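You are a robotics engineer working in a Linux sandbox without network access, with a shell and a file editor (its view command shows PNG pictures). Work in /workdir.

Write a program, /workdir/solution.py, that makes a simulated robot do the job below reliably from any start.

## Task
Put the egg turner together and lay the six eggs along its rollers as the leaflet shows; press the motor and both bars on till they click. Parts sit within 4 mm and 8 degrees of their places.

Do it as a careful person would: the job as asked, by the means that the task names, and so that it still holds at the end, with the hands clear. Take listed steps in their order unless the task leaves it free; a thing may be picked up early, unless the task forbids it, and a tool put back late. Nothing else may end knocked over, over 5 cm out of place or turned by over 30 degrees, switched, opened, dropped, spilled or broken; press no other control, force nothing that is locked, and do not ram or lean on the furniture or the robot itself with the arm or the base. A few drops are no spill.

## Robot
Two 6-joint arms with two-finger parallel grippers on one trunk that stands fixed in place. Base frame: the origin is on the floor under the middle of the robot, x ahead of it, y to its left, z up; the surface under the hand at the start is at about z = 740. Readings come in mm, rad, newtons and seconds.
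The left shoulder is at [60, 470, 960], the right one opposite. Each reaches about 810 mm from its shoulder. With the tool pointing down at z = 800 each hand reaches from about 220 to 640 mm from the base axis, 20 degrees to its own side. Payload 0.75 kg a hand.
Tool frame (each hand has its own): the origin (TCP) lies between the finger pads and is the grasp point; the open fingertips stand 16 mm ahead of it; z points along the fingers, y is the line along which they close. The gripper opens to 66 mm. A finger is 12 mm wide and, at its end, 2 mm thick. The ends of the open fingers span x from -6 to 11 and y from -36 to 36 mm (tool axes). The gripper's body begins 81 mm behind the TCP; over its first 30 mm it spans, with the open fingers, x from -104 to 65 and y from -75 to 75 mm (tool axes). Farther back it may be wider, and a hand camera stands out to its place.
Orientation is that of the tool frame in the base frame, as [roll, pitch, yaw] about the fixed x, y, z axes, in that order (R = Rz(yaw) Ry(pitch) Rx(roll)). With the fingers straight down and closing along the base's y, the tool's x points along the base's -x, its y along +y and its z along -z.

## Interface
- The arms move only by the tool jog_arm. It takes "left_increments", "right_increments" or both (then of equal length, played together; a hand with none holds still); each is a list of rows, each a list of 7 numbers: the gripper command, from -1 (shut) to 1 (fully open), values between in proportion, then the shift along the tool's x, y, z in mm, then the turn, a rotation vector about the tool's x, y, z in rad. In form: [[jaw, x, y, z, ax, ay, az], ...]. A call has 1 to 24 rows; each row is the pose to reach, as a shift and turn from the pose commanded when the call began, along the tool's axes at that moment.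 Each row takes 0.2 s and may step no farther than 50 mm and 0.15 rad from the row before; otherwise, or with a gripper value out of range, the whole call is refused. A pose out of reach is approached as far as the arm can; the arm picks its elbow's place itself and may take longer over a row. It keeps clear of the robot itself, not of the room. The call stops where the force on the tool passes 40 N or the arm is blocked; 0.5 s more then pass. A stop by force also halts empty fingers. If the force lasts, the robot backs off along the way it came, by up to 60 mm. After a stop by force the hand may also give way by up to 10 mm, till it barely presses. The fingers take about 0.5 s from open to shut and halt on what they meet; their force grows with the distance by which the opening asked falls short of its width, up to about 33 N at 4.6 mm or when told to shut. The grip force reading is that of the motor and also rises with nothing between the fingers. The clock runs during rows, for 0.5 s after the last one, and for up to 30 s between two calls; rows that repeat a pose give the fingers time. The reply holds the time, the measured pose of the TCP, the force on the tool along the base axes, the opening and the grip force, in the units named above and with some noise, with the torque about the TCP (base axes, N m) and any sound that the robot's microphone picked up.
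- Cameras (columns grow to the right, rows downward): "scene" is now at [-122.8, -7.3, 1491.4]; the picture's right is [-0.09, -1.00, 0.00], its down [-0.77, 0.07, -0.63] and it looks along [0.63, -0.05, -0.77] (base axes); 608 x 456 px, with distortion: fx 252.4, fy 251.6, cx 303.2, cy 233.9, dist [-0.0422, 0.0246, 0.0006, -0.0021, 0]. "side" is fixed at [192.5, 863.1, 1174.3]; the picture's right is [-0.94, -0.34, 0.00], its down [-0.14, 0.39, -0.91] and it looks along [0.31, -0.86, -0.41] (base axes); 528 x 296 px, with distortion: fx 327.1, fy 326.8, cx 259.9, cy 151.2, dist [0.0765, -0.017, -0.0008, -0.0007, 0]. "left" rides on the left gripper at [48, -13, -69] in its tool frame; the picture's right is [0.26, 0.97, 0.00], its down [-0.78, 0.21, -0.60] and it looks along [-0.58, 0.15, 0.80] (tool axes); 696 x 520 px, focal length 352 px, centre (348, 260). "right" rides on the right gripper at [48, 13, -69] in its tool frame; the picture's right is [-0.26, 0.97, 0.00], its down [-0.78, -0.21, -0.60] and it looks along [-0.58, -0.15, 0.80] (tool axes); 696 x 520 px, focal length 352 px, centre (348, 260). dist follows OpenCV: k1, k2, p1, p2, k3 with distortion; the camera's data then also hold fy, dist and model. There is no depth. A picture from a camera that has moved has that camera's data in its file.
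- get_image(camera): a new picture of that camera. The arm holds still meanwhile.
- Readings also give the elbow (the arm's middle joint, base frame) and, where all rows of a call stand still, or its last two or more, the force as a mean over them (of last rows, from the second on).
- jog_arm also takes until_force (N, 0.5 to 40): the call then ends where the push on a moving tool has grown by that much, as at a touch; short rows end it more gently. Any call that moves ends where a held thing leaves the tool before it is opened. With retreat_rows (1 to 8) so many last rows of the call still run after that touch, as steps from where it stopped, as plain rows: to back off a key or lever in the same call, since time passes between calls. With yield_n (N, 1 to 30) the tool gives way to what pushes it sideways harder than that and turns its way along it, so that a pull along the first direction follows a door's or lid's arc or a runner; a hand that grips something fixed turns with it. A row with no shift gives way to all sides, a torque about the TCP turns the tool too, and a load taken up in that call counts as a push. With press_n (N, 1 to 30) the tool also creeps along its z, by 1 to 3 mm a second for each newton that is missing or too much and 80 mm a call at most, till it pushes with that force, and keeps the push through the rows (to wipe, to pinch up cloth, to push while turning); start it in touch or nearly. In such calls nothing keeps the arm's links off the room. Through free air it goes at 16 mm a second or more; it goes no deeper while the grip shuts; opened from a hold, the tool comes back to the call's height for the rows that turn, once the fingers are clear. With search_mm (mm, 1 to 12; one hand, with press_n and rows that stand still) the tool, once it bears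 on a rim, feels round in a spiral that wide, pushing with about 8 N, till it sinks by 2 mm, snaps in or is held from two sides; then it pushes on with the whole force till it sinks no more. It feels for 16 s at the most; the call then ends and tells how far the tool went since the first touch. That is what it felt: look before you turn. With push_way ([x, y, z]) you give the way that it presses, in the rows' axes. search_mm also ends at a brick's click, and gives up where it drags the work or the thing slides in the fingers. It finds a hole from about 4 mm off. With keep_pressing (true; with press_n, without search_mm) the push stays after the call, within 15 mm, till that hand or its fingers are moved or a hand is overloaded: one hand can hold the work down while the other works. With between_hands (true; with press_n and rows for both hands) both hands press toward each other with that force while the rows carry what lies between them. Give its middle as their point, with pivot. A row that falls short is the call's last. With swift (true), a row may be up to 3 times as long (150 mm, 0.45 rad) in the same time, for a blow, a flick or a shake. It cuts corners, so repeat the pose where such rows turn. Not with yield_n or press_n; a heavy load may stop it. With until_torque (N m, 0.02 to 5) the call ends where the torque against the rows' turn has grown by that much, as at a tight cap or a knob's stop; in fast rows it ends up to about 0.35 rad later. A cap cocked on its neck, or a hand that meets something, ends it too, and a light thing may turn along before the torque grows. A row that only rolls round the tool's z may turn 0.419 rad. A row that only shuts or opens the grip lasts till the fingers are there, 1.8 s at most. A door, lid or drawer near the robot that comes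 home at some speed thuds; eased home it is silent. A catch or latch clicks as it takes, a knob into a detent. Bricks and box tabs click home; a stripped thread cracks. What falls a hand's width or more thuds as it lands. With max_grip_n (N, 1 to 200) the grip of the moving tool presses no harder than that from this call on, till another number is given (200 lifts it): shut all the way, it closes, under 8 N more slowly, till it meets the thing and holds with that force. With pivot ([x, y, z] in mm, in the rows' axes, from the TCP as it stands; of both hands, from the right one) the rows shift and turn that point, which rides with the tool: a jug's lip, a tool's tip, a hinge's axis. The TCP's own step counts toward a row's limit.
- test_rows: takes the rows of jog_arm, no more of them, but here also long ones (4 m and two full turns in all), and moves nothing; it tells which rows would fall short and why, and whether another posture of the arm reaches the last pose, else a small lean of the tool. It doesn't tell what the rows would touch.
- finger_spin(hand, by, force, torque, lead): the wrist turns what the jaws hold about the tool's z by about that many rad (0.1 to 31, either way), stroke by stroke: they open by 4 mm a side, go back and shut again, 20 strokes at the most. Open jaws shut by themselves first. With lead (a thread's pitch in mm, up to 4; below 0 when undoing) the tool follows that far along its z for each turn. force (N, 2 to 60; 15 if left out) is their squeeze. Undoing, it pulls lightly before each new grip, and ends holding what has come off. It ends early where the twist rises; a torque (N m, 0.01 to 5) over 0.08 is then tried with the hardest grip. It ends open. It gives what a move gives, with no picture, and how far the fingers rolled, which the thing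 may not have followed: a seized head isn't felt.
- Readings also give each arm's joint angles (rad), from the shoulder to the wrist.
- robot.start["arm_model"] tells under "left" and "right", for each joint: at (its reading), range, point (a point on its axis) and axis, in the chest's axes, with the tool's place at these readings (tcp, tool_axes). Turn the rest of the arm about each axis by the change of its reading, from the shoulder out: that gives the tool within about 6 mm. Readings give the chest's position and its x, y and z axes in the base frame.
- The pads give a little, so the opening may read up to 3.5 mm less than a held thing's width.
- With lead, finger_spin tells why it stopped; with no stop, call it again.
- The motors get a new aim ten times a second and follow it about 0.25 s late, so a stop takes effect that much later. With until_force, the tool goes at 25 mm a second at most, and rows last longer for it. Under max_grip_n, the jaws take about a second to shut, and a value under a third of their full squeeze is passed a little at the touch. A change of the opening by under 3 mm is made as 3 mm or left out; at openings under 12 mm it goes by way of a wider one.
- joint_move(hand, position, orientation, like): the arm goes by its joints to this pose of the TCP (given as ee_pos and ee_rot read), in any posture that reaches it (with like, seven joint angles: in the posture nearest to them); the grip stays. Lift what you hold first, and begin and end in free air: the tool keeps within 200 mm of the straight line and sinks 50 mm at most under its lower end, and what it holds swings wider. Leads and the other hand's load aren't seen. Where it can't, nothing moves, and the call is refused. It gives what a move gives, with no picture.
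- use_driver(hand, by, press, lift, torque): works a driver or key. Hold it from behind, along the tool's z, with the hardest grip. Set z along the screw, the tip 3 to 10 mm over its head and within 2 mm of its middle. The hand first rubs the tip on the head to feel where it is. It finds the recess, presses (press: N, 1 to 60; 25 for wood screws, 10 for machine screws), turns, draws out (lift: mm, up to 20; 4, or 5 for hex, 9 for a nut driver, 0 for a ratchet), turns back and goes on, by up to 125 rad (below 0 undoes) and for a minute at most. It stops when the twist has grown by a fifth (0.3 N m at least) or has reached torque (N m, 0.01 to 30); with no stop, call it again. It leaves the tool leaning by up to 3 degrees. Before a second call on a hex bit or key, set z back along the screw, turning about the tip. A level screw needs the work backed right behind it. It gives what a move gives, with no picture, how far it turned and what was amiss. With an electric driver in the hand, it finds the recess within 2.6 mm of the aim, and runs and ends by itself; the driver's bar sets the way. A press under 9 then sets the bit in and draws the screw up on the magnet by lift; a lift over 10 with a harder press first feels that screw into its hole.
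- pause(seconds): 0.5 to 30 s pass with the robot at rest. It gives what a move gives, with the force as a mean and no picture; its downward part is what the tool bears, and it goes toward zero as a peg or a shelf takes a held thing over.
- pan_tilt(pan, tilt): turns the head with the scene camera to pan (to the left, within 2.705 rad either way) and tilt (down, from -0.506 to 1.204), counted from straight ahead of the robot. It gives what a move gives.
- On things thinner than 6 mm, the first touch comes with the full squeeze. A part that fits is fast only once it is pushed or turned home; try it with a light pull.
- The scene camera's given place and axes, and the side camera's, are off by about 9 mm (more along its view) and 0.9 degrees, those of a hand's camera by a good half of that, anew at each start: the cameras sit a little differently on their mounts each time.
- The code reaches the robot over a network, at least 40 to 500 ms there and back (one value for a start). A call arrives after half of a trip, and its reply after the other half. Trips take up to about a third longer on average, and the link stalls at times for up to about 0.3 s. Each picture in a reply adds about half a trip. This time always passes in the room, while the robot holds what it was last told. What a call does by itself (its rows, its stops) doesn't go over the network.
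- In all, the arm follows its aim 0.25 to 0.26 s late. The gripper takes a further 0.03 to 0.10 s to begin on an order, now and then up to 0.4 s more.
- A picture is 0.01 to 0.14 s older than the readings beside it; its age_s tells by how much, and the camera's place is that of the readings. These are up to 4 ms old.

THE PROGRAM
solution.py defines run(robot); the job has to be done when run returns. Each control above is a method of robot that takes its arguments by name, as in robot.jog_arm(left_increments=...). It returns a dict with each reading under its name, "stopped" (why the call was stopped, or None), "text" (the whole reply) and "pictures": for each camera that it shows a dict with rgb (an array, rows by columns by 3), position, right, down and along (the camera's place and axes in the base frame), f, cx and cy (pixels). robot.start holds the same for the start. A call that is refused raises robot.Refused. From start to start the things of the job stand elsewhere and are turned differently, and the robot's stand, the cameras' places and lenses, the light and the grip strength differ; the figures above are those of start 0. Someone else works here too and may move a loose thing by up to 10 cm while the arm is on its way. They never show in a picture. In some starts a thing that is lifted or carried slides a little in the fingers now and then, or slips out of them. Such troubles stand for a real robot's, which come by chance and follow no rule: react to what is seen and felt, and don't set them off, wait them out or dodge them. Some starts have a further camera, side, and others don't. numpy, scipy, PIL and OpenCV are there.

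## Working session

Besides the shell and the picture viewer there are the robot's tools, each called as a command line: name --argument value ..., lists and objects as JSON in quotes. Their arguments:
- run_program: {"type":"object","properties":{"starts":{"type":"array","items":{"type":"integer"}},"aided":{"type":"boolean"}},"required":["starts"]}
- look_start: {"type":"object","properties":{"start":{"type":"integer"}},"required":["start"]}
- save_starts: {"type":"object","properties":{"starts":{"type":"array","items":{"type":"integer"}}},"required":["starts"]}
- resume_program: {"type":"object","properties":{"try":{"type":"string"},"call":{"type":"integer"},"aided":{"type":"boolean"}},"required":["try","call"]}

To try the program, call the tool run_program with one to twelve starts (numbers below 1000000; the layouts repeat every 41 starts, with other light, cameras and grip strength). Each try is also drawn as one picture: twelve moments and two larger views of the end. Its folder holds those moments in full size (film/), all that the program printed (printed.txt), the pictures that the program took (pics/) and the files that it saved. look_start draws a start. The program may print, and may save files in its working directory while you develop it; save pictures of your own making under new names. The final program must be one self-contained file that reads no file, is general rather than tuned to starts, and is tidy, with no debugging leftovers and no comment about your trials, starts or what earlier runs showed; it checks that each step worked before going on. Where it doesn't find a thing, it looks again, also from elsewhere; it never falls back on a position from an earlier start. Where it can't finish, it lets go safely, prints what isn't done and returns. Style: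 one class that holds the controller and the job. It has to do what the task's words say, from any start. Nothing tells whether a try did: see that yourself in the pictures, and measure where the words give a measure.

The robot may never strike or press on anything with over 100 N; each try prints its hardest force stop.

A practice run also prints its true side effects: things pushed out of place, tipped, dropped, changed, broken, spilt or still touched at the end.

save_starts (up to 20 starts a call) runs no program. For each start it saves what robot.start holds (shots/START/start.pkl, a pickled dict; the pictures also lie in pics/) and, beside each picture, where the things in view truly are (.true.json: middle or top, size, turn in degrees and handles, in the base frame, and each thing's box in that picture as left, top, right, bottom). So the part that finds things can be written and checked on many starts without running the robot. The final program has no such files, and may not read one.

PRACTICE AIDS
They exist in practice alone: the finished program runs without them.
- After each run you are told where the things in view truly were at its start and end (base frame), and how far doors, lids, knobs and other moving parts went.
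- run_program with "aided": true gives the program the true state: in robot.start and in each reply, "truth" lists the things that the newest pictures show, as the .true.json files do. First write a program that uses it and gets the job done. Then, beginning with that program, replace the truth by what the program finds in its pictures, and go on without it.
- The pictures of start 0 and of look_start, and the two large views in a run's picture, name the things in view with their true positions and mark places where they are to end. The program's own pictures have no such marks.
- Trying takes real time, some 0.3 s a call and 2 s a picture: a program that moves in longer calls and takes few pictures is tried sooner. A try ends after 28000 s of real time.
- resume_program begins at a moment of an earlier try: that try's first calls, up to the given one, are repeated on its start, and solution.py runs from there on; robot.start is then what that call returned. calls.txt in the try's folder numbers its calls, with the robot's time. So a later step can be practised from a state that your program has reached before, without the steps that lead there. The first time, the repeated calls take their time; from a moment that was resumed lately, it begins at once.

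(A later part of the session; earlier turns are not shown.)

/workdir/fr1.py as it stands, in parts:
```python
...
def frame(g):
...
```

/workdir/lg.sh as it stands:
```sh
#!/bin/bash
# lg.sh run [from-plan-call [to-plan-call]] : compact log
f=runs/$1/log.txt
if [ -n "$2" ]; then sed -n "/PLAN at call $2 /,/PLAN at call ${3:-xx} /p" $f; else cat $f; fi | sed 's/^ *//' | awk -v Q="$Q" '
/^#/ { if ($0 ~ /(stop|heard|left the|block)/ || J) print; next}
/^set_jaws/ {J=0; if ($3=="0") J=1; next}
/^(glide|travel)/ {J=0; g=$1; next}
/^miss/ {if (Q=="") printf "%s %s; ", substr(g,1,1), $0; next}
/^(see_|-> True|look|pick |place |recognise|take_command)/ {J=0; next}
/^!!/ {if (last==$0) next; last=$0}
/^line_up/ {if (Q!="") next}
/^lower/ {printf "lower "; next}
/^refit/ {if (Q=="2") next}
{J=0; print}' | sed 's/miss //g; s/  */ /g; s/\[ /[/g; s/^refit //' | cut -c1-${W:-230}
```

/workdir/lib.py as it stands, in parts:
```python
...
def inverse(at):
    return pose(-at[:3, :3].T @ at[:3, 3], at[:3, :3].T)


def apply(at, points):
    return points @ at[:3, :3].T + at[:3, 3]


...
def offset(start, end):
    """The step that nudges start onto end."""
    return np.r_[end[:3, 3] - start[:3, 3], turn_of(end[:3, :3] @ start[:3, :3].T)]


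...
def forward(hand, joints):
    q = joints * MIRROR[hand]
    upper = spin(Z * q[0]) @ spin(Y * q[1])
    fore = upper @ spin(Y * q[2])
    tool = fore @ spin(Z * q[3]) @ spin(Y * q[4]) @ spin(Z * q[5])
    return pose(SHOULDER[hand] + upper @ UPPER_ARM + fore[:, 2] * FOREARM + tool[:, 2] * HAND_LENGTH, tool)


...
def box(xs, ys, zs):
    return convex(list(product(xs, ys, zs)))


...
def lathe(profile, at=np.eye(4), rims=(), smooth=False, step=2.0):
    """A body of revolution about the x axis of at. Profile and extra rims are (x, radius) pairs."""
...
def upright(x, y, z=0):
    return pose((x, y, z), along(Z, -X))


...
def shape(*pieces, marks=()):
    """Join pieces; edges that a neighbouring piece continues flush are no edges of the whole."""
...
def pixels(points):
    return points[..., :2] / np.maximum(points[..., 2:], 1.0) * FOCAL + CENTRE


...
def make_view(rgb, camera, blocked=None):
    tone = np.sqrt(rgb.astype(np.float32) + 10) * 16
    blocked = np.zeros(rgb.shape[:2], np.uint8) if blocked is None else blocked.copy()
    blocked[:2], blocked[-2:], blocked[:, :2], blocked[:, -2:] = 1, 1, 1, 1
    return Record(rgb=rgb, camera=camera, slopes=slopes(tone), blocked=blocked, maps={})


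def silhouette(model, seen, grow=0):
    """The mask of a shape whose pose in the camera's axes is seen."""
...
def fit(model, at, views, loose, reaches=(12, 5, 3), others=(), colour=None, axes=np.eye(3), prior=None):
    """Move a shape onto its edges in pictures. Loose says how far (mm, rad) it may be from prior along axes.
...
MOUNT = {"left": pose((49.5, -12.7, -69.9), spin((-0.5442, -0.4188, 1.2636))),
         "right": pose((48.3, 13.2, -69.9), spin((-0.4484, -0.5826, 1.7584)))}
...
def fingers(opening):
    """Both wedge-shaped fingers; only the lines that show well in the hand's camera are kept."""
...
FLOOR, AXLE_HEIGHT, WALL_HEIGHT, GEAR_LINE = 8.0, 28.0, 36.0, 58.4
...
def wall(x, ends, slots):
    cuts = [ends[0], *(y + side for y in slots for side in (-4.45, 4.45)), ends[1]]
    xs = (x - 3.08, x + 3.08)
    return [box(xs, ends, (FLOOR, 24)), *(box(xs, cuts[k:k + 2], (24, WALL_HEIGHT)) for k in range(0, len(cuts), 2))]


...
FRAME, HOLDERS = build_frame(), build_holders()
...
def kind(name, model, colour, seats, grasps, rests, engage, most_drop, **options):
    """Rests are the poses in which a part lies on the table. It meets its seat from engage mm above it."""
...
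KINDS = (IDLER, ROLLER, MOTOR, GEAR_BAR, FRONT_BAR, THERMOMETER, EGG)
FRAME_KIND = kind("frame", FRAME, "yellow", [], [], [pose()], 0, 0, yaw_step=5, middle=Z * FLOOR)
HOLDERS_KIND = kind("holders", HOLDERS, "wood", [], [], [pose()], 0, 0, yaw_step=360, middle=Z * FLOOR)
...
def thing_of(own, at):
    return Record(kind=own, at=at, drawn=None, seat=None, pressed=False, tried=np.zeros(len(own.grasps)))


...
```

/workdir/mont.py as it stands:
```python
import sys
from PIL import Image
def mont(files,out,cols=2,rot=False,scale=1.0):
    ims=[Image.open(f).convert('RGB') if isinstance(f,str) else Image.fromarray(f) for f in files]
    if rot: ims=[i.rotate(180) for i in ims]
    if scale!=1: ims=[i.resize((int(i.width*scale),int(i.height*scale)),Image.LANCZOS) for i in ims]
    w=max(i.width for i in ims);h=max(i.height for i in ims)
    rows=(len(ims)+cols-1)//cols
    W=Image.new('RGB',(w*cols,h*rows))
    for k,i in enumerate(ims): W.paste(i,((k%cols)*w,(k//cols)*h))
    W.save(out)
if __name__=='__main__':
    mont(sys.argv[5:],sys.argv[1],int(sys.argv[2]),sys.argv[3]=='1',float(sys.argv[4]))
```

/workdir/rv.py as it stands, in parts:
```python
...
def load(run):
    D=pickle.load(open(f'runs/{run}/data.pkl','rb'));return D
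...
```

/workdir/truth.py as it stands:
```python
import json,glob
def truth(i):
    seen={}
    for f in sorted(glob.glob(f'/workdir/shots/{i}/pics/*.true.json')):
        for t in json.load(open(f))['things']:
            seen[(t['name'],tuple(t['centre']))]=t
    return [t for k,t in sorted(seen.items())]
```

run_program --starts '[1,2]' --aided true

```text
start 1: the program ran to its end; ended at 1197 s after 413 calls; force stops 0; side effects: none; picture: runs/025_start1/film.png
truly, at the start (base frame, mm): egg roller middle [443.0, 197.0, 768.0], turned -90.0 degrees; egg roller middle [443.0, 148.0, 768.0], turned -90.0 degrees; egg roller middle [443.0, 101.0, 768.0], turned -90.0 degrees; egg roller middle [443.0, 52.0, 768.0], turned -90.0 degrees; idler gear middle [655.0, 84.0, 753.0], turned -90.0 degrees; idler gear middle [344.0, 256.0, 753.0], turned 14.0 degrees; idler gear middle [394.0, 276.0, 753.0], turned 40.0 degrees; dial thermometer middle [384.0, -377.0, 758.0], turned -51.0 degrees; pullet egg middle [633.0, -118.0, 760.0], turned 64.0 degrees; pullet egg middle [290.0, -391.0, 760.0], turned -75.0 degrees; pullet egg middle [645.0, -343.0, 760.0], turned 176.0 degrees; pullet egg middle [578.0, -342.0, 768.0], turned -173.0 degrees; pullet egg middle [327.0, -556.0, 760.0], turned -61.0 degrees; pullet egg middle [613.0, -432.0, 759.0], turned -10.0 degrees; turner motor middle [413.0, -610.0, 761.0], turned -73.0 degrees; wide gear bar middle [308.0, -176.0, 747.0], turned -86.0 degrees
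truly, at the end (base frame, mm): egg roller middle [443.0, 197.0, 768.0], turned -90.0 degrees; egg roller middle [443.0, 148.0, 768.0], turned -90.0 degrees; egg roller middle [443.0, 101.0, 768.0], turned -90.0 degrees; egg roller middle [443.0, 52.0, 768.0], turned -90.0 degrees; idler gear middle [655.0, 84.0, 753.0], turned -90.0 degrees; idler gear middle [344.0, 256.0, 753.0], turned 14.0 degrees; idler gear middle [487.0, 233.0, 753.0], turned 173.0 degrees; dial thermometer middle [384.0, -377.0, 758.0], turned -51.0 degrees; pullet egg middle [633.0, -118.0, 760.0], turned 64.0 degrees; pullet egg middle [290.0, -391.0, 760.0], turned -75.0 degrees; pullet egg middle [645.0, -343.0, 760.0], turned 176.0 degrees; pullet egg middle [578.0, -342.0, 768.0], turned -173.0 degrees; pullet egg middle [327.0, -556.0, 760.0], turned -61.0 degrees; pullet egg middle [613.0, -432.0, 759.0], turned -10.0 degrees; turner motor middle [413.0, -610.0, 761.0], turned -73.0 degrees; wide gear bar middle [308.0, -176.0, 747.0], turned -86.0 degrees
Trouble: the idler gear is not where it was
Trouble: no idler gear is seen that can be reached
Trouble: no idler gear is seen that can be reached
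Trouble: no idler gear is seen that can be reached
Trouble: no idler gear is seen that can be reached
Trouble: no idler gear is seen that can be reached
Trouble: no idler gear is seen that can be reached
Trouble: no idler gear is seen that can be reached
Trouble: no idler gear is seen that can be reached
Not done: idler gear, roller, motor, wide bar, narrow bar, thermometer, egg
calls 413 views 131 t 1196.8 cpu 106

start 2: the program ran to its end; ended at 1932 s after 863 calls; force stops 0; side effects: none; picture: runs/025_start2/film.png
truly, at the start (base frame, mm): egg roller middle [488.0, 473.0, 758.0], turned 62.0 degrees; egg roller middle [443.0, 298.0, 768.0], turned -90.0 degrees; egg roller middle [443.0, 251.0, 768.0], turned -90.0 degrees; egg roller middle [443.0, 202.0, 768.0], turned -90.0 degrees; idler gear middle [580.0, 412.0, 752.0], turned 75.0 degrees; idler gear middle [624.0, 87.0, 753.0], turned -116.0 degrees; idler gear middle [622.0, 167.0, 753.0], turned -127.0 degrees; dial thermometer middle [485.0, -336.0, 766.0], turned 165.0 degrees; pullet egg middle [652.0, -112.0, 760.0], turned 155.0 degrees; pullet egg middle [482.0, -483.0, 760.0], turned 156.0 degrees; pullet egg middle [375.0, -399.0, 760.0], turned 82.0 degrees; pullet egg middle [694.0, -351.0, 760.0], turned 76.0 degrees; pullet egg middle [497.0, -207.0, 767.0], turned -140.0 degrees; pullet egg middle [463.0, -402.0, 760.0], turned 98.0 degrees; turner motor middle [332.0, -231.0, 761.0], turned 42.0 degrees; wide gear bar middle [294.0, 11.0, 747.0], turned -91.0 degrees
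truly, at the end (base frame, mm): egg roller middle [448.0, -15.0, 768.0], turned -90.0 degrees; egg roller middle [448.0, 41.0, 768.0], turned -90.0 degrees; egg roller middle [449.0, 98.0, 768.0], turned -90.0 degrees; egg roller middle [447.0, -70.0, 768.0], turned -90.0 degrees; idler gear middle [524.0, 14.0, 768.0], turned 90.0 degrees; idler gear middle [524.0, -42.0, 768.0], turned 90.0 degrees; idler gear middle [523.0, 70.0, 768.0], turned -90.0 degrees; dial thermometer middle [306.0, 17.0, 758.0], turned 110.0 degrees; pullet egg middle [652.0, -112.0, 760.0], turned 155.0 degrees; pullet egg middle [482.0, -483.0, 760.0], turned 156.0 degrees; pullet egg middle [375.0, -399.0, 760.0], turned 82.0 degrees; pullet egg middle [694.0, -351.0, 760.0], turned 76.0 degrees; pullet egg middle [497.0, -207.0, 767.0], turned -140.0 degrees; pullet egg middle [463.0, -402.0, 760.0], turned 98.0 degrees; turner motor middle [547.0, -98.0, 769.0], turned -90.0 degrees; wide gear bar middle [524.0, 0.0, 792.0], turned -90.0 degrees
Trouble: the right arm was stopped
Trouble: the thermometer slipped out of the fingers
Trouble: the thermometer is not where it was
Trouble: the fingers met something beside the thermometer
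Trouble: the fingers met something beside the thermometer
Trouble: the fingers met something beside the thermometer
Trouble: the fingers met something beside the thermometer
Trouble: the fingers met something beside the thermometer
Trouble: the fingers met something beside the thermometer
Not done: thermometer, egg
calls 863 views 146 t 1932.5 cpu 112
```

```bash
cd /workdir && Q=1 ./lg.sh 025_start1 | grep -v "^#" | head -70
```

```text
calibrate (t=0)
survey (t=113)
PLAN at call 67 idler gear move(left idler gear[403. 272.1 755.4] [316.4 25.1 754.7] g0 c6.5 pick0.0 o23 place0.1 l0.5)
F0 holders V25 s0.73 n383 [1.6 -6.9 -4.9] [-0. -0. -0.3]
F1 idler gear V25 s0.91 n107 [-1.6 -0.8 -2.5] [-1.9 -0.5 1.2]
SEEN True idler gear[350. 251. 750.2] x [-0.25, 0.97, -0.02] seat None TRUE [344, 256, 753] yaw 14 tilt 0
F2 idler gear V25 s0.90 n104 [-0.9 0.6 -0.2] [-0.1 -0.1 -0.2]
F3 idler gear V25 s0.90 n104 [-0.9 0.6 -0.2] [-0.1 -0.1 -0.2]
SEEN True idler gear[402.2 272.7 755.2] x [-0.64, 0.76, -0.01] seat None TRUE [394, 276, 753] yaw 40 tilt 0
F4 idler gear V26 s0.50 n205 [0. -0. -0.] [0. 0. -0.1]
-> False
SEEN False idler gear[402.2 272.7 755.2] x [-0.64, 0.76, -0.01] seat None TRUE [344, 256, 753] yaw 14 tilt 0
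!! the idler gear is not where it was
inspect (t=209)
F5 frame V27 s0.94 n678 [0.1 0.2 -0.6] [-0. -0.1 -0.1]
F6 frame V28 s0.92 n692 [-0.3 -0.8 0.2] [0.2 0.1 0.2]
survey (t=244)
PLAN at call 117 idler gear None
inspect (t=316)
F7 frame V40 s0.92 n655 [0.6 0.9 -0.3] [-0. -0.1 -0.2]
F8 frame V41 s0.93 n681 [-0.4 -0.9 0.7] [0.2 0.1 0.3]
survey (t=366)
PLAN at call 159 idler gear None
inspect (t=438)
F9 frame V53 s0.93 n667 [0.1 1.1 -0.5] [-0. -0.1 -0.3]
F10 frame V54 s0.92 n687 [-0.2 -1. 0.3] [0.2 0.1 0.3]
survey (t=488)
PLAN at call 201 idler gear None
inspect (t=560)
F11 frame V66 s0.93 n657 [0.4 0.8 -0.4] [-0. -0.1 -0.2]
F12 frame V67 s0.91 n688 [-0.4 -1. 0.5] [0.2 0.1 0.2]
survey (t=610)
PLAN at call 243 idler gear None
inspect (t=683)
F13 frame V79 s0.93 n672 [0.4 1. -0.3] [-0.1 -0.1 -0.2]
F14 frame V80 s0.92 n679 [-0.4 -1. 0.3] [0.2 0.1 0.2]
survey (t=736)
PLAN at call 285 idler gear None
inspect (t=808)
F15 frame V92 s0.92 n670 [0.2 0.9 -0.3] [-0. -0.1 -0.2]
F16 frame V93 s0.91 n682 [-0.3 -0.8 0.4] [0.2 0.1 0.2]
survey (t=859)
PLAN at call 327 idler gear None
inspect (t=932)
F17 frame V105 s0.93 n663 [0.3 1.1 -0.4] [-0. -0.1 -0.2]
F18 frame V106 s0.90 n681 [-0.4 -1. 0.2] [0.2 0.1 0.3]
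survey (t=982)
PLAN at call 369 idler gear None
inspect (t=1055)
F19 frame V118 s0.92 n678 [0.5 0.9 -0.4] [-0.1 -0.1 -0.3]
F20 frame V119 s0.91 n688 [-0.3 -0.6 0.6] [0.2 0.1 0.3]
survey (t=1108)
PLAN at call 411 idler gear None
```

View /workdir/runs/025_start1/film.png

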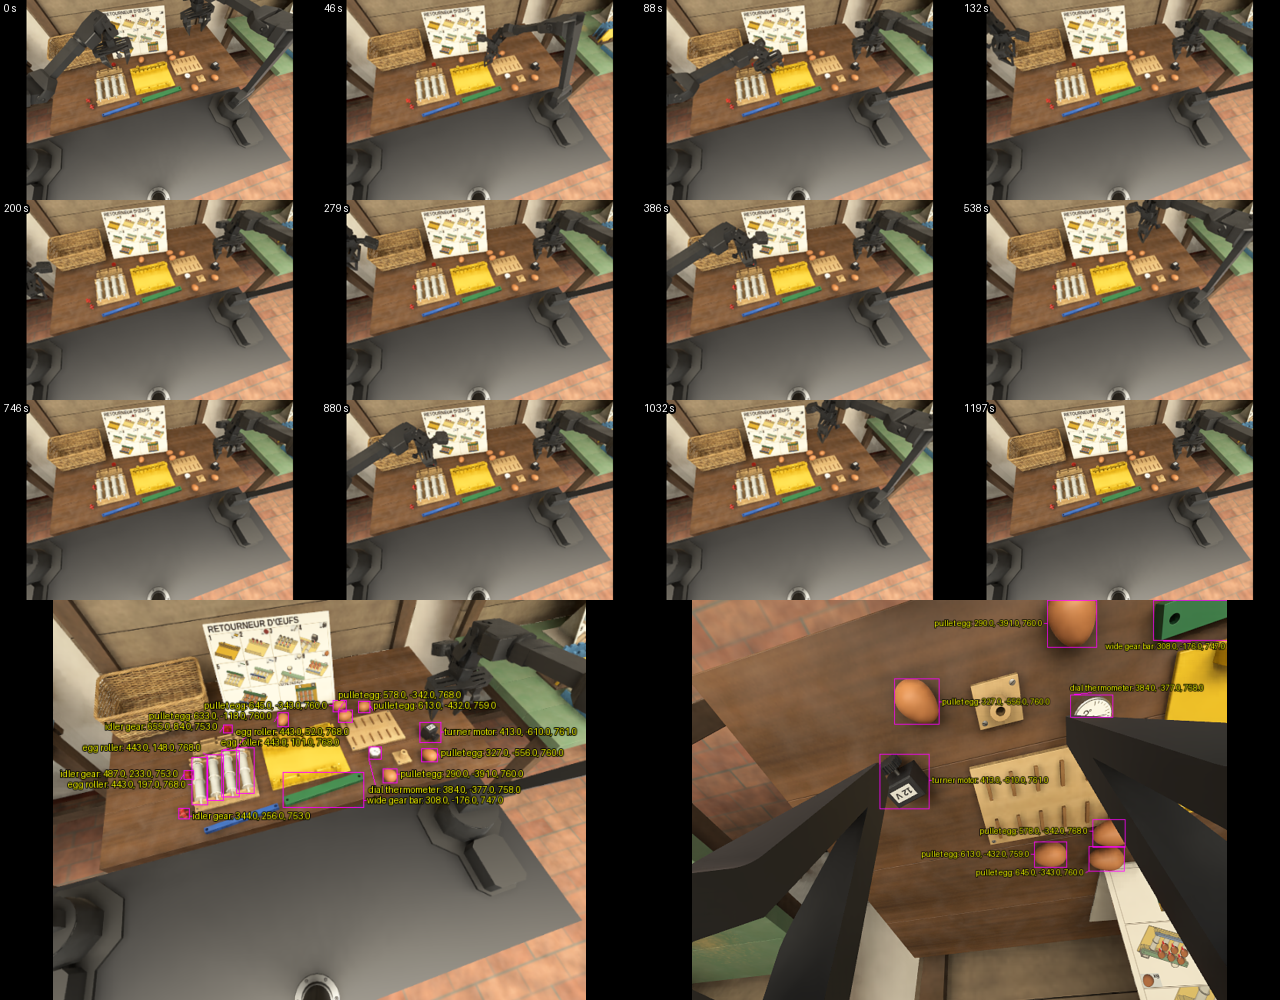

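```bash
cd /workdir && cat pt.py | head -40; cat > st.py <<'E'
import sys,pickle,numpy as np
from lib import *
np.set_printoptions(precision=1,suppress=True,linewidth=200)
ALL={k.name:k for k in (*KINDS,FRAME_KIND,HOLDERS_KIND)}
def state(run,call):
    d=pickle.load(open(f'/workdir/runs/{run}/state{call}.pkl','rb'))
    things=[]
    for t in d['things']:
        n=thing_of(ALL[t['kind']],t['at']); vars(n).update({k:v for k,v in t.items() if k!='kind' and not (k=='tried' and len(v)!=len(n.tried))}); things.append(n)
    return Record(things=things,**d['st'],arms=d['arms'])
if __name__=='__main__':
    s=state(*sys.argv[1:3])
    for t in s.things: print(t.kind.name,t.at[:3,3],t.at[:3,0].round(2).tolist(),t.seat,t.pressed)
    print('tall',s.tall.max(), (s.tall>0).sum())
E
python st.py 025_start1 67; python st.py 025_start1 117
```

```text
from dv import *
import sys,lib
ALL={k.name:k for k in (*KINDS,FRAME_KIND,HOLDERS_KIND)}
def desc(t): return 't%d/%d'%(np.degrees(np.arccos(-t[2,2])),np.degrees(np.arcsin(abs(t[2,1]))))
def sim(things,tall):
    frame,holders=things[0].at,things[1].at
    for own in KINDS:
        for n in range(14):
            if sum(t.kind is own and t.seat is not None for t in things)==len(own.seats): break
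            t0=time.time();m=plan(own,things,frame,holders,tall)
            if m is None: print('  ',own.name,'NONE',[t.at[:3,3].round() for t in things if t.kind is own and t.seat is None]);break
            seat=[k for k,s in enumerate(own.seats) if np.allclose(frame@s,m.goal)]
            print('   %s %s%s %s->%s g%d c%.1f pick[%.1f %s o%d] place[%.1f %s o%d l%.1f] %.1fs'%(own.name[:5],m.hand[0],'*' if m.thing.seat is not None else '',m.thing.at[:2,3].round(),seat or m.goal[:2,3].round(),m.grasp,m.cost,m.pick.cost,desc(m.pick.tool),m.pick.opening,m.place.cost,desc(m.place.tool),m.place.opening,m.place.lift,time.time()-t0))
            m.thing.at=m.goal;m.thing.seat=seat[0] if seat else None
if __name__=='__main__':
  for s in sys.argv[1:]:
    T,tall=pickle.load(open(f'v/scene{s}.pkl','rb'));things=[thing_of(ALL[n],a) for n,a in T]
    print('start',s,things[0].at[:3,3]);sim(things,tall)
frame [ 468.5 -153.8  740. ] [1.0, -0.0, 0.0] None False
holders [ 471.4 -154.6  738.7] [1.0, 0.0, -0.01] None False
wide bar [ 315.4 -181.4  746.2] [0.99, 0.11, 0.01] None False
narrow bar [281.3  83.6 732.6] [1.0, 0.08, 0.03] None False
roller [447.6  48.7 768.9] [1.0, -0.01, -0.01] None False
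roller [449.3  97.4 769.7] [1.0, -0.0, 0.01] None False
roller [450.4 144.7 770.5] [1.0, -0.0, -0.01] None False
roller [450.3 193.1 769.2] [1.0, -0.0, 0.01] None False
egg [ 647.4 -347.8  758.2] [-0.09, -1.0, 0.02] None False
egg [ 636.2 -122.1  759. ] [-0.89, 0.45, 0.01] None False
egg [ 581.1 -346.7  765.5] [0.09, -1.0, 0.0] None False
egg [ 615.6 -436.3  756.1] [0.17, -0.99, 0.0] None False
egg [ 291.6 -394.9  758.5] [0.97, 0.25, -0.01] None False
egg [ 330.2 -559.6  760.1] [0.88, 0.48, 0.0] None False
idler gear [666.1  79.  748.5] [1.0, -0.01, 0.1] None False
idler gear [351.6 251.8 752.8] [-0.23, 0.97, 0.02] None False
idler gear [403.  272.1 755.4] [-0.65, 0.76, -0.01] None False
motor [ 424.9 -610.9  736.3] [0.96, 0.29, -0.01] None False
thermometer [ 385.6 -380.9  765.8] [0.13, -0.02, 0.99] None False
tall 330.0 40335
frame [ 468.2 -154.4  739.7] [1.0, -0.0, -0.0] None False
holders [ 473.  -161.5  733.8] [1.0, -0.0, -0.01] None False
wide bar [ 314.7 -181.6  745.8] [0.99, 0.1, 0.03] None False
narrow bar [281.7  83.8 733.6] [1.0, 0.09, 0.03] None False
roller [448.5  48.2 767.5] [1.0, -0.01, -0.0] None False
roller [449.1  97.2 769.6] [1.0, -0.01, 0.0] None False
roller [449.9 144.5 770.5] [1.0, -0.01, -0.03] None False
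roller [450.2 192.9 769. ] [1.0, -0.01, -0.01] None False
egg [ 647.2 -347.8  758.4] [-0.1, -1.0, 0.01] None False
egg [ 636.1 -122.2  759. ] [-0.9, 0.44, 0.02] None False
egg [ 581.  -346.4  765.3] [0.08, -1.0, 0.0] None False
egg [ 615.5 -436.4  756.6] [0.19, -0.98, 0.02] None False
egg [ 291.4 -394.9  758.3] [0.97, 0.25, -0.01] None False
egg [ 329.8 -559.7  759.8] [0.88, 0.48, 0.0] None False
idler gear [665.8  79.1 749.7] [1.0, -0.01, 0.06] None False
idler gear [496.  228.3 753.3] [0.15, 0.99, -0.04] None False
idler gear [351.7 251.7 752.6] [-0.23, 0.97, 0.02] None False
motor [ 425.  -611.2  736.9] [0.96, 0.29, -0.01] None False
thermometer [ 385.2 -381.1  765.7] [0.15, 0.0, 0.99] None False
tall 330.0 40335
```

```bash
cd /workdir && Q=2 ./lg.sh 025_start2 | grep -v "^#.*max" | cut -c1-200 | awk '/thermometer move/{p=1} p' | head -90
```

```text
PLAN at call 520 thermometer move(right thermometer[490.5 -335.2 773.1] [282.6 -60.1 764.7] g0 c7.8 pick0.0 o52 place0.0 l0.5)
SEEN True egg[468.7 -402.1 760.1] x [-0.99, -0.13, 0.0] seat None TRUE [463, -402, 760] yaw 98 tilt 0 pitch 0
SEEN True thermometer[490.7 -335.7 774.3] x [0.0, 0.0, 1.0] seat None TRUE [485, -336, 766] yaw 165 tilt 0
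SEEN True thermometer[490.5 -335.6 774.3] x [-0.0, 0.0, 1.0] seat None TRUE [485, -336, 766] yaw 165 tilt 0
lower -> -0.30
#530 jog_arm r 1 F [0.5 0.7 3.9] w 38.2 32.5 
#531 jog_arm r 11 F [-2. 0.3 0.2] w 0.0 25.8 stopped in row 9 (right hand): the held thing left the tool; the commanded pose is now the measured one 
!! the right arm was stopped
inspect (t=1088)
survey (t=1128)
PLAN at call 575 thermometer move(right thermometer[487.7 -337.6 774.2] [280.1 -60.4 766.3] g0 c7.7 pick0.0 o52 place0.0 l0.5)
SEEN True egg[467.9 -402.1 760.1] x [-0.99, -0.16, -0.0] seat None TRUE [463, -402, 760] yaw 98 tilt 0 pitch 0
SEEN True thermometer[487.2 -337.1 774. ] x [-0.0, 0.0, 1.0] seat None TRUE [482, -337, 766] yaw 161 tilt 0
SEEN True thermometer[487.4 -337. 774.1] x [-0.02, -0.01, 1.0] seat None TRUE [482, -337, 766] yaw 161 tilt 0
lower -> -0.33
#585 jog_arm r 1 F [1. 0.8 6.4] w 38.1 33.0 
lower -> 0.23
SEEN True thermometer[278.5 -60.8 767.8] x [0.17, -0.01, 0.99] seat None TRUE [275, -61, 759] yaw -154 tilt 0
PLAN at call 598 thermometer move(left thermometer[278.5 -60.8 767.8] [565. 75.2 774.5] g5 c1.6 pick0.3 o53 place1.3 l5.6)
SEEN True thermometer[279.7 -63. 768.2] x [0.06, -0.01, 1.0] seat None TRUE [275, -61, 759] yaw -154 tilt 0
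-> False
SEEN False thermometer[279.7 -63. 768.2] x [0.06, -0.01, 1.0] seat None TRUE [306, 17, 758] yaw 110 tilt 180
!! the thermometer is not where it was
inspect (t=1265)
survey (t=1294)
PLAN at call 650 thermometer move(left thermometer[310.1 15.5 751.9] [312.6 239.5 760.5] g29 c28.9 pick7.7 o46 place2.6 l8.1)
SEEN True thermometer[310.1 15.6 752. ] x [0.0, 0.0, -1.0] seat None TRUE [306, 17, 758] yaw 110 tilt 180
SEEN True thermometer[310.2 15.5 752. ] x [0.0, 0.0, -1.0] seat None TRUE [306, 17, 758] yaw 110 tilt 180
lower -> 7.87
lower -> 8.18
!! the fingers met something beside the thermometer
PLAN at call 686 thermometer move(right thermometer[310.2 15.5 752. ] [280.2 -180.7 761.1] g28 c27.3 pick6.1 o46 place2.4 l0.5)
SEEN True thermometer[310. 17. 752.] x [0.0, -0.0, -1.0] seat None TRUE [306, 17, 758] yaw 110 tilt 180
SEEN True thermometer[309.8 16.7 752. ] x [0.0, -0.0, -1.0] seat None TRUE [306, 17, 758] yaw 110 tilt 180
lower -> 73.60
lower -> 73.12
PLAN at call 706 thermometer move(left thermometer[309.8 16.7 752. ] [312.6 239.5 760.5] g29 c27.9 pick5.8 o46 place2.6 l8.1)
SEEN True thermometer[310.1 15.3 752. ] x [0.0, 0.0, -1.0] seat None TRUE [306, 17, 758] yaw 110 tilt 180
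SEEN True thermometer[310.1 15.4 752. ] x [0.0, 0.0, -1.0] seat None TRUE [306, 17, 758] yaw 110 tilt 180
lower -> 14.34
lower -> 14.86
PLAN at call 745 thermometer move(right thermometer[310.1 15.4 752. ] [280.2 -180.7 761.1] g28 c28.1 pick5.9 o46 place2.4 l0.5)
SEEN True thermometer[309.9 16.6 752. ] x [0.0, -0.0, -1.0] seat None TRUE [306, 17, 758] yaw 110 tilt 180
SEEN True thermometer[309.9 16.5 752. ] x [0.0, -0.0, -1.0] seat None TRUE [306, 17, 758] yaw 110 tilt 180
lower -> 73.20
lower -> 72.90
PLAN at call 786 thermometer move(left thermometer[309.9 16.5 752. ] [277.6 239.3 760.5] g27 c28.8 pick8.8 o46 place1.5 l4.6)
SEEN True thermometer[310. 15.5 752. ] x [0.0, 0.0, -1.0] seat None TRUE [306, 17, 758] yaw 110 tilt 180
SEEN True thermometer[310. 15.4 752. ] x [0.0, 0.0, -1.0] seat None TRUE [306, 17, 758] yaw 110 tilt 180
lower -> 35.54
lower -> 36.24
PLAN at call 825 thermometer move(left thermometer[310. 15.4 752. ] [312.6 239.5 760.5] g29 c29.2 pick6.1 o46 place2.6 l8.1)
SEEN True thermometer[309.7 15.3 752. ] x [0.0, 0.0, -1.0] seat None TRUE [306, 17, 758] yaw 110 tilt 180
SEEN True thermometer[309.8 15.4 752. ] x [0.0, 0.0, -1.0] seat None TRUE [306, 17, 758] yaw 110 tilt 180
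lower -> 35.13
lower -> 33.57
```

```bash
cd /workdir && cat dv.py rv.py ov.py; ls runs; python - <<'E'
import pickle
for r in ('011_start4','025_start1'):
    d=pickle.load(open(f'/workdir/runs/{r}/data.pkl','rb'))
    print(type(d), d.keys() if isinstance(d,dict) else len(d))
    v=d['views'] if isinstance(d,dict) else d
    print(len(v), v[0].keys() if isinstance(v[0],dict) else v[0])
E
ls -la --time-style=full-iso runs/025_start1 runs/025_start2 | cut -c30- | grep -E "log.txt|state67|film.png|data"
```

```text
import pickle,numpy as np,cv2,time
from lib import *
from mont import mont
np.set_printoptions(precision=2,suppress=True,linewidth=170)
def draw(view,items,s=1.0,gamma=.7,crop=None,others=()):
    im=cv2.resize((255*(view.rgb/255.)**gamma).astype(np.uint8),None,fx=s,fy=s,interpolation=cv2.INTER_CUBIC)
    allu=[]
    for m,at in items:
        l=contour(m,at,view,others,most=100000);u=(l.spots+.5)*s-.5;t=l.normals[:,::-1]*[1,-1];allu.append(u)
        for a,b in zip(u,t): cv2.line(im,tuple(np.round((a-b*1.2)*16).astype(int).tolist()),tuple(np.round((a+b*1.2)*16).astype(int).tolist()),(0,60,255) if im[int(a[1]),int(a[0])].sum()>250 else (0,255,255),1,cv2.LINE_AA,4)
    if crop:
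        u=np.concatenate(allu); c=((u.min(0)+u.max(0))/2).astype(int) if len(u) else np.array([348*s,260*s],int)
        x=int(np.clip(c[0]-crop//2,0,im.shape[1]-crop));y=int(np.clip(c[1]-crop//2,0,im.shape[0]-crop));im=im[y:y+crop,x:x+crop]
    return np.ascontiguousarray(im)
def label(im,t): cv2.putText(im,str(t),(4,18),0,.55,(0,0,0),3);cv2.putText(im,str(t),(4,18),0,.55,(255,255,255),1);return im
def ba(make,g,free,obs,reach,its=3,prior=1.,loose=(30,30,30,.3,.3,.3),verbose=True):
    """obs: list of dict(view, at, key, pre=fn(g) optional, make optional). Observations with the same key share a pose correction (in camera axes)."""
    keys=sorted({o['key'] for o in obs});n=len(free)+6*len(keys);M=[]
    cache={}
    def mod(o,k):
        kk=(o.get('arg'),k)
        if kk not in cache:
            gg=g if k is None else {**g,k:g[k]+1e-2}
            cache[kk]=make(gg,o['arg']) if 'arg' in o else make(gg)
        return cache[kk]
    for o in obs:
        v=o['view'];m=mod(o,None);l=contour(m,o['at'],v,o.get('others',()),most=2000)
        if len(l.index)<8: continue
        w,s=edge_profiles(v,l,reach);ah=apply(l.seen,l.points);J=[]
        P0=outline(m,l.eye)[0]
        for k in free:
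            P=outline(mod(o,k),l.eye)[0]
            if len(P)!=len(P0): J.append(np.zeros(len(ah)));continue
            d=P[l.index]-l.points; d[np.linalg.norm(d,axis=1)>1.5]=0
            J.append(((pixels(apply(l.seen,l.points+d))-l.spots)*l.normals).sum(1)/1e-2)
        push=np.c_[l.normals,-(l.normals*ah[:,:2]).sum(1)/ah[:,2]]*FOCAL/ah[:,2:]
        J=np.c_[np.array(J).T.reshape(len(ah),-1),push,np.cross(ah-[0,0,100],push)]
        M.append((np.r_[np.arange(len(free)),len(free)+6*keys.index(o['key'])+np.arange(6)].astype(int),J,w,s,o))
    x=np.zeros(n);K=np.diag(np.r_[np.full(len(free),prior),np.tile(1/np.square(loose),len(keys))])
    for sp in np.geomspace(reach/1.6,max(reach/4,.8),8):
        H=K.copy();b=-K@x;sc=[]
        for ix,J,w,s,o in M:
            now=J@x[ix];t,wt=matches(w,s,now,sp);H[np.ix_(ix,ix)]+=J.T@(J*wt[:,None]);b[ix]+=J.T@(wt*(t-now))
            o['score']=np.minimum((s*(np.abs(w-now[:,None])<1.3)).max(1)/.3,1).mean();sc.append(o['score'])
        x+=np.linalg.solve(H,b)
    for o in obs:
        d=x[len(free)+6*keys.index(o['key']):][:6];C=o['view'].camera@pose((0,0,100));o['at']=C@screw(d)@inverse(C)@o['at']
    g={**g,**{k:g[k]+x[i] for i,k in enumerate(free)}}
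    if verbose:print(reach,round(np.mean(sc),3),{k:round(float(g[k]),2) for k in free})
    return g
MOUNT={'left':pose((49.5,-12.7,-69.9),Rotation.from_matrix(np.array([[.2565,.9666,0],[-.7753,.206,-.597],[-.5772,.153,.8022]]).T).as_matrix()),
'right':pose((48.3,13.2,-69.9),Rotation.from_matrix(np.array([[-.2552,.9669,0],[-.7758,-.2046,-.5969],[-.5771,-.1528,.8022]]).T).as_matrix())}
from dv import *
from ld import show,gam
import sys
ALL={k.name:k for k in (*KINDS,FRAME_KIND,HOLDERS_KIND)}
def load(run):
    D=pickle.load(open(f'runs/{run}/data.pkl','rb'));return D
def view(D,n):
    d=D['views'][n]
    if 'v' not in d:
        d['v']=make_view(cv2.imdecode(d['rgb'],1),d['camera'],silhouette(fingers(round(d['opening'])),inverse(d['mount']),grow=4));d['v'].hand=d['hand'];d['v'].n=n;d['v'].table=d.get('table',BROWN)
    return d['v']
def fitim(D,k,s=None,crop=400,at=None):
    f=D['fits'][k];v=view(D,f['views'][-1]);own=ALL[f['kind']];at=f['at'] if at is None else at
    size=np.linalg.norm(own.model.corners-own.middle,axis=1).max()*2.4*352/np.linalg.norm(v.camera[:3,3]-at[:3,3])
    s=s or float(np.clip(crop/size,crop/520,3))
    return label(draw(v,[(own.model,at)],s,.7,crop,[(ALL[n].model,p) for n,p in f['others']]),'F%d V%d %.2f'%(k,f['views'][-1],f['score']))
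if __name__=='__main__':
    D=load(sys.argv[1]);ims=[]
    for a in sys.argv[2:]:
        if a[0]=='V': ims.append(label(gam(view(D,int(a[1:])).rgb),a))
        else: ims.append(fitim(D,int(a[1:])))
    show(ims,'a',2 if any(a[0]=='V' for a in sys.argv[2:]) else 4)
from rv import *
# ov.py RUN V.. : overlay of frame + all things on views, large
D=load(sys.argv[1]);ims=[]
for a in sys.argv[2:]:
    n=int(a);v=view(D,n)
    fs=[f for f in D['fits'] if f['views'][-1]==n]
    items=[(ALL[f['kind']].model,f['at']) for f in fs if f['count']>0]
    ims.append(label(draw(v,items,1.3,.7,None,[(ALL[k].model,p) for f in fs[-1:] for k,p in f['others']]),'V%d'%n))
show(ims,'a',2)
003_start0
004_start1
005_start2
006_start0
006_start4
007_start0
008_start0
009_start0
010_start15
010_start2
011_start0
011_start14
011_start19
011_start26
011_start29
011_start4
011_start7
011_start9
012_start0
013_start0
013_start4
014_start0
015_start0
016_start0
017_start0
018_start0
019_start0
020_start0
021_start0
022_start0
023_start0
024_start0
025_start1
025_start2
<class 'dict'> dict_keys(['views', 'arms', 'frame'])
25 dict_keys(['tag', 'hand', 'read', 'rgb', 'opening'])
<class 'dict'> dict_keys(['views', 'fits', 'things'])
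131 dict_keys(['hand', 'camera', 'mount', 'opening', 'rgb', 'things', 'read', 'call', 'held', 'table', 'truth'])
20377 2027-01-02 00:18:46.762333822 +0000 data.pkl
35672 1970-01-01 00:00:00.000000000 +0000 film.png
36688 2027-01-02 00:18:46.730344577 +0000 log.txt
63853 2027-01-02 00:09:02.361490094 +0000 state67.pkl
62611 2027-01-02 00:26:51.398354263 +0000 data.pkl
05518 1970-01-01 00:00:00.000000000 +0000 film.png
34572 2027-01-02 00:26:51.334992963 +0000 log.txt
```

```bash
cd /workdir && cat > cal1.py <<'E'
from dv import *
import lib
from lib import MOUNT
from truth import truth
def left_h():
    pieces = [box((-124.7, 67.9), (175.2, 375.4), (0, FLOOR)), box((102.2, 142.6), (185.8, 366.2), (0, FLOOR))]
    for x in (-110.6, 41, 61.1): pieces += wall(x, (179.1, 371.5), 203.3 + 48 * np.arange(4))
    for x in (112.4, 132.4): pieces += wall(x, (200, 352), (218, 276, 334))
    return shape(*pieces)
def right_h():
    pieces = [box((-35, 113), (-372.4, -168.4), (0, FLOOR)), box((-137, -85), (-346.2, -294.2), (0, FLOOR)), lathe([(FLOOR, 10.9), (34, 10.9)], upright(-111, -320.2), rims=[(34, 4.9)])]
    pieces += [box((x - 20, x + 20), (y - 2.5, y + 2.5), (FLOOR, 12.5)) for x in (0, 78) for y in -353.3 + 33.15 * np.arange(6)]
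    return shape(*pieces)
T={'F':(FRAME,np.zeros(3),'yellow'),'L':(left_h(),np.array([0,275.,0]),None),'R':(right_h(),np.array([20,-280.,0]),None)}
out={}
for run in ['011_start%d'%s for s in (0,4,7,9,14,19,26,29)]+['025_start1','025_start2']:
    D=pickle.load(open(f'runs/{run}/data.pkl','rb'))
    if 'arms' in D: arms={h:(a if isinstance(a,dict) else vars(a)) for h,a in D['arms'].items()};frame=D['frame']
    else:
        import glob;S=pickle.load(open(sorted(glob.glob(f'runs/{run}/state*.pkl'),key=lambda f:int(f.split('state')[1][:-4]))[0],'rb'));arms=S['arms'];frame=S['st']['frame']
    obs=[]
    for n,d in enumerate(D['views'][:25]):
        h=d['hand'];a=arms[h];rgb=d['rgb'] if d['rgb'].ndim==3 else cv2.imdecode(d['rgb'],1)
        v=make_view(rgb,forward(h,d['read']+a['zero'])@a['mount'],silhouette(fingers(round(d['opening'])),inverse(a['mount']),grow=4))
        for key,(m,mid,col) in T.items():
            c=apply(inverse(v.camera)@frame,mid);u=pixels(c)
            if c[2]<50 or not(30<u[0]<666 and 10<u[1]<400) or np.linalg.norm(c)>520: continue
            at=frame.copy()
            best=None
            for reaches in ((12,6,3,3),(6,3,3)):
                r=fit(m,at,[v],(8,8,8,.02,.02,.02),reaches)
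                r=fit(m,r.at,[v],(30,30,30,.1,.1,.1),(3,3))
                if best is None or r.score>best.score:best=r
            r=best
            if r.score>.6 and r.count>150:
                obs.append(dict(hand=h,read=d['read'],key=key,seen=inverse(v.camera)@r.at,info=r.information,score=r.score,count=r.count,n=n,d=apply(r.at,mid)-apply(frame,mid),rot=offset(frame,r.at)[3:]))
    out[run]=dict(obs=obs,arms={h:dict(zero=a['zero'],mount=a['mount']) for h,a in arms.items()},frame=frame)
    print(run,frame[:3,3],len(obs))
    if run in('025_start1','011_start7','011_start0'):
        for o in obs: print('  ',o['n'],o['hand'][0],o['key'],'%.2f'%o['score'],o['count'],o['d'].round(1),np.degrees(o['rot']).round(1))
pickle.dump(out,open('cal1.pkl','wb'))
E
python cal1.py
```

```text
Traceback (most recent call last):
  File "/workdir/cal1.py", line 18, in <module>
    if 'arms' in D: arms={h:(a if isinstance(a,dict) else vars(a)) for h,a in D['arms'].items()};frame=D['frame']
                                                          ~~~~^^^
TypeError: vars() argument must have __dict__ attribute
```

```bash
cd /workdir && python - <<'E'
import pickle
d=pickle.load(open(f'/workdir/runs/011_start4/data.pkl','rb'))
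print(d['arms'], d['frame'], d['views'][0]['rgb'].shape,[v['tag'] for v in d['views']])
E
```

```text
{'left': (array([-0.01097829, -0.00092865, -0.00148685,  0.02038395,  0.0110428 ,
        0.01218302]), array([[ 2.62269738e-01, -7.72847536e-01, -5.77859214e-01,
         5.35044270e+01],
       [ 9.64986650e-01,  2.07614370e-01,  1.60302958e-01,
        -1.03790307e+01],
       [-3.91786973e-03, -5.99669042e-01,  8.00238521e-01,
        -7.86439421e+01],
       [ 0.00000000e+00,  0.00000000e+00,  0.00000000e+00,
         1.00000000e+00]])), 'right': (array([ 0.00441726,  0.00118275, -0.00340085, -0.00470856, -0.0050191 ,
        0.04058535]), array([[-2.53720473e-01, -7.75873235e-01, -5.77621542e-01,
         5.07548677e+01],
       [ 9.67273360e-01, -2.01748928e-01, -1.53881831e-01,
         1.25817326e+01],
       [ 2.85826727e-03, -5.97760900e-01,  8.01669343e-01,
        -7.10475361e+01],
       [ 0.00000000e+00,  0.00000000e+00,  0.00000000e+00,
         1.00000000e+00]]))} [[ 9.99999935e-01 -3.60997197e-04  0.00000000e+00  4.66623376e+02]
 [ 3.60997197e-04  9.99999935e-01  0.00000000e+00 -9.90930385e+01]
 [ 0.00000000e+00  0.00000000e+00  1.00000000e+00  7.40000000e+02]
 [ 0.00000000e+00  0.00000000e+00  0.00000000e+00  1.00000000e+00]] (624644,) ['cal', 'cal', 'cal', 'cal', 'cal', 'cal', 'cal', 'cal', 'cal', 'cal', 'cal', 'cal', 'cal', 'cal', 'survey', 'survey', 'survey', 'survey', 'survey', 'survey', 'survey', 'survey', 'survey', 'survey', 'survey']
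```

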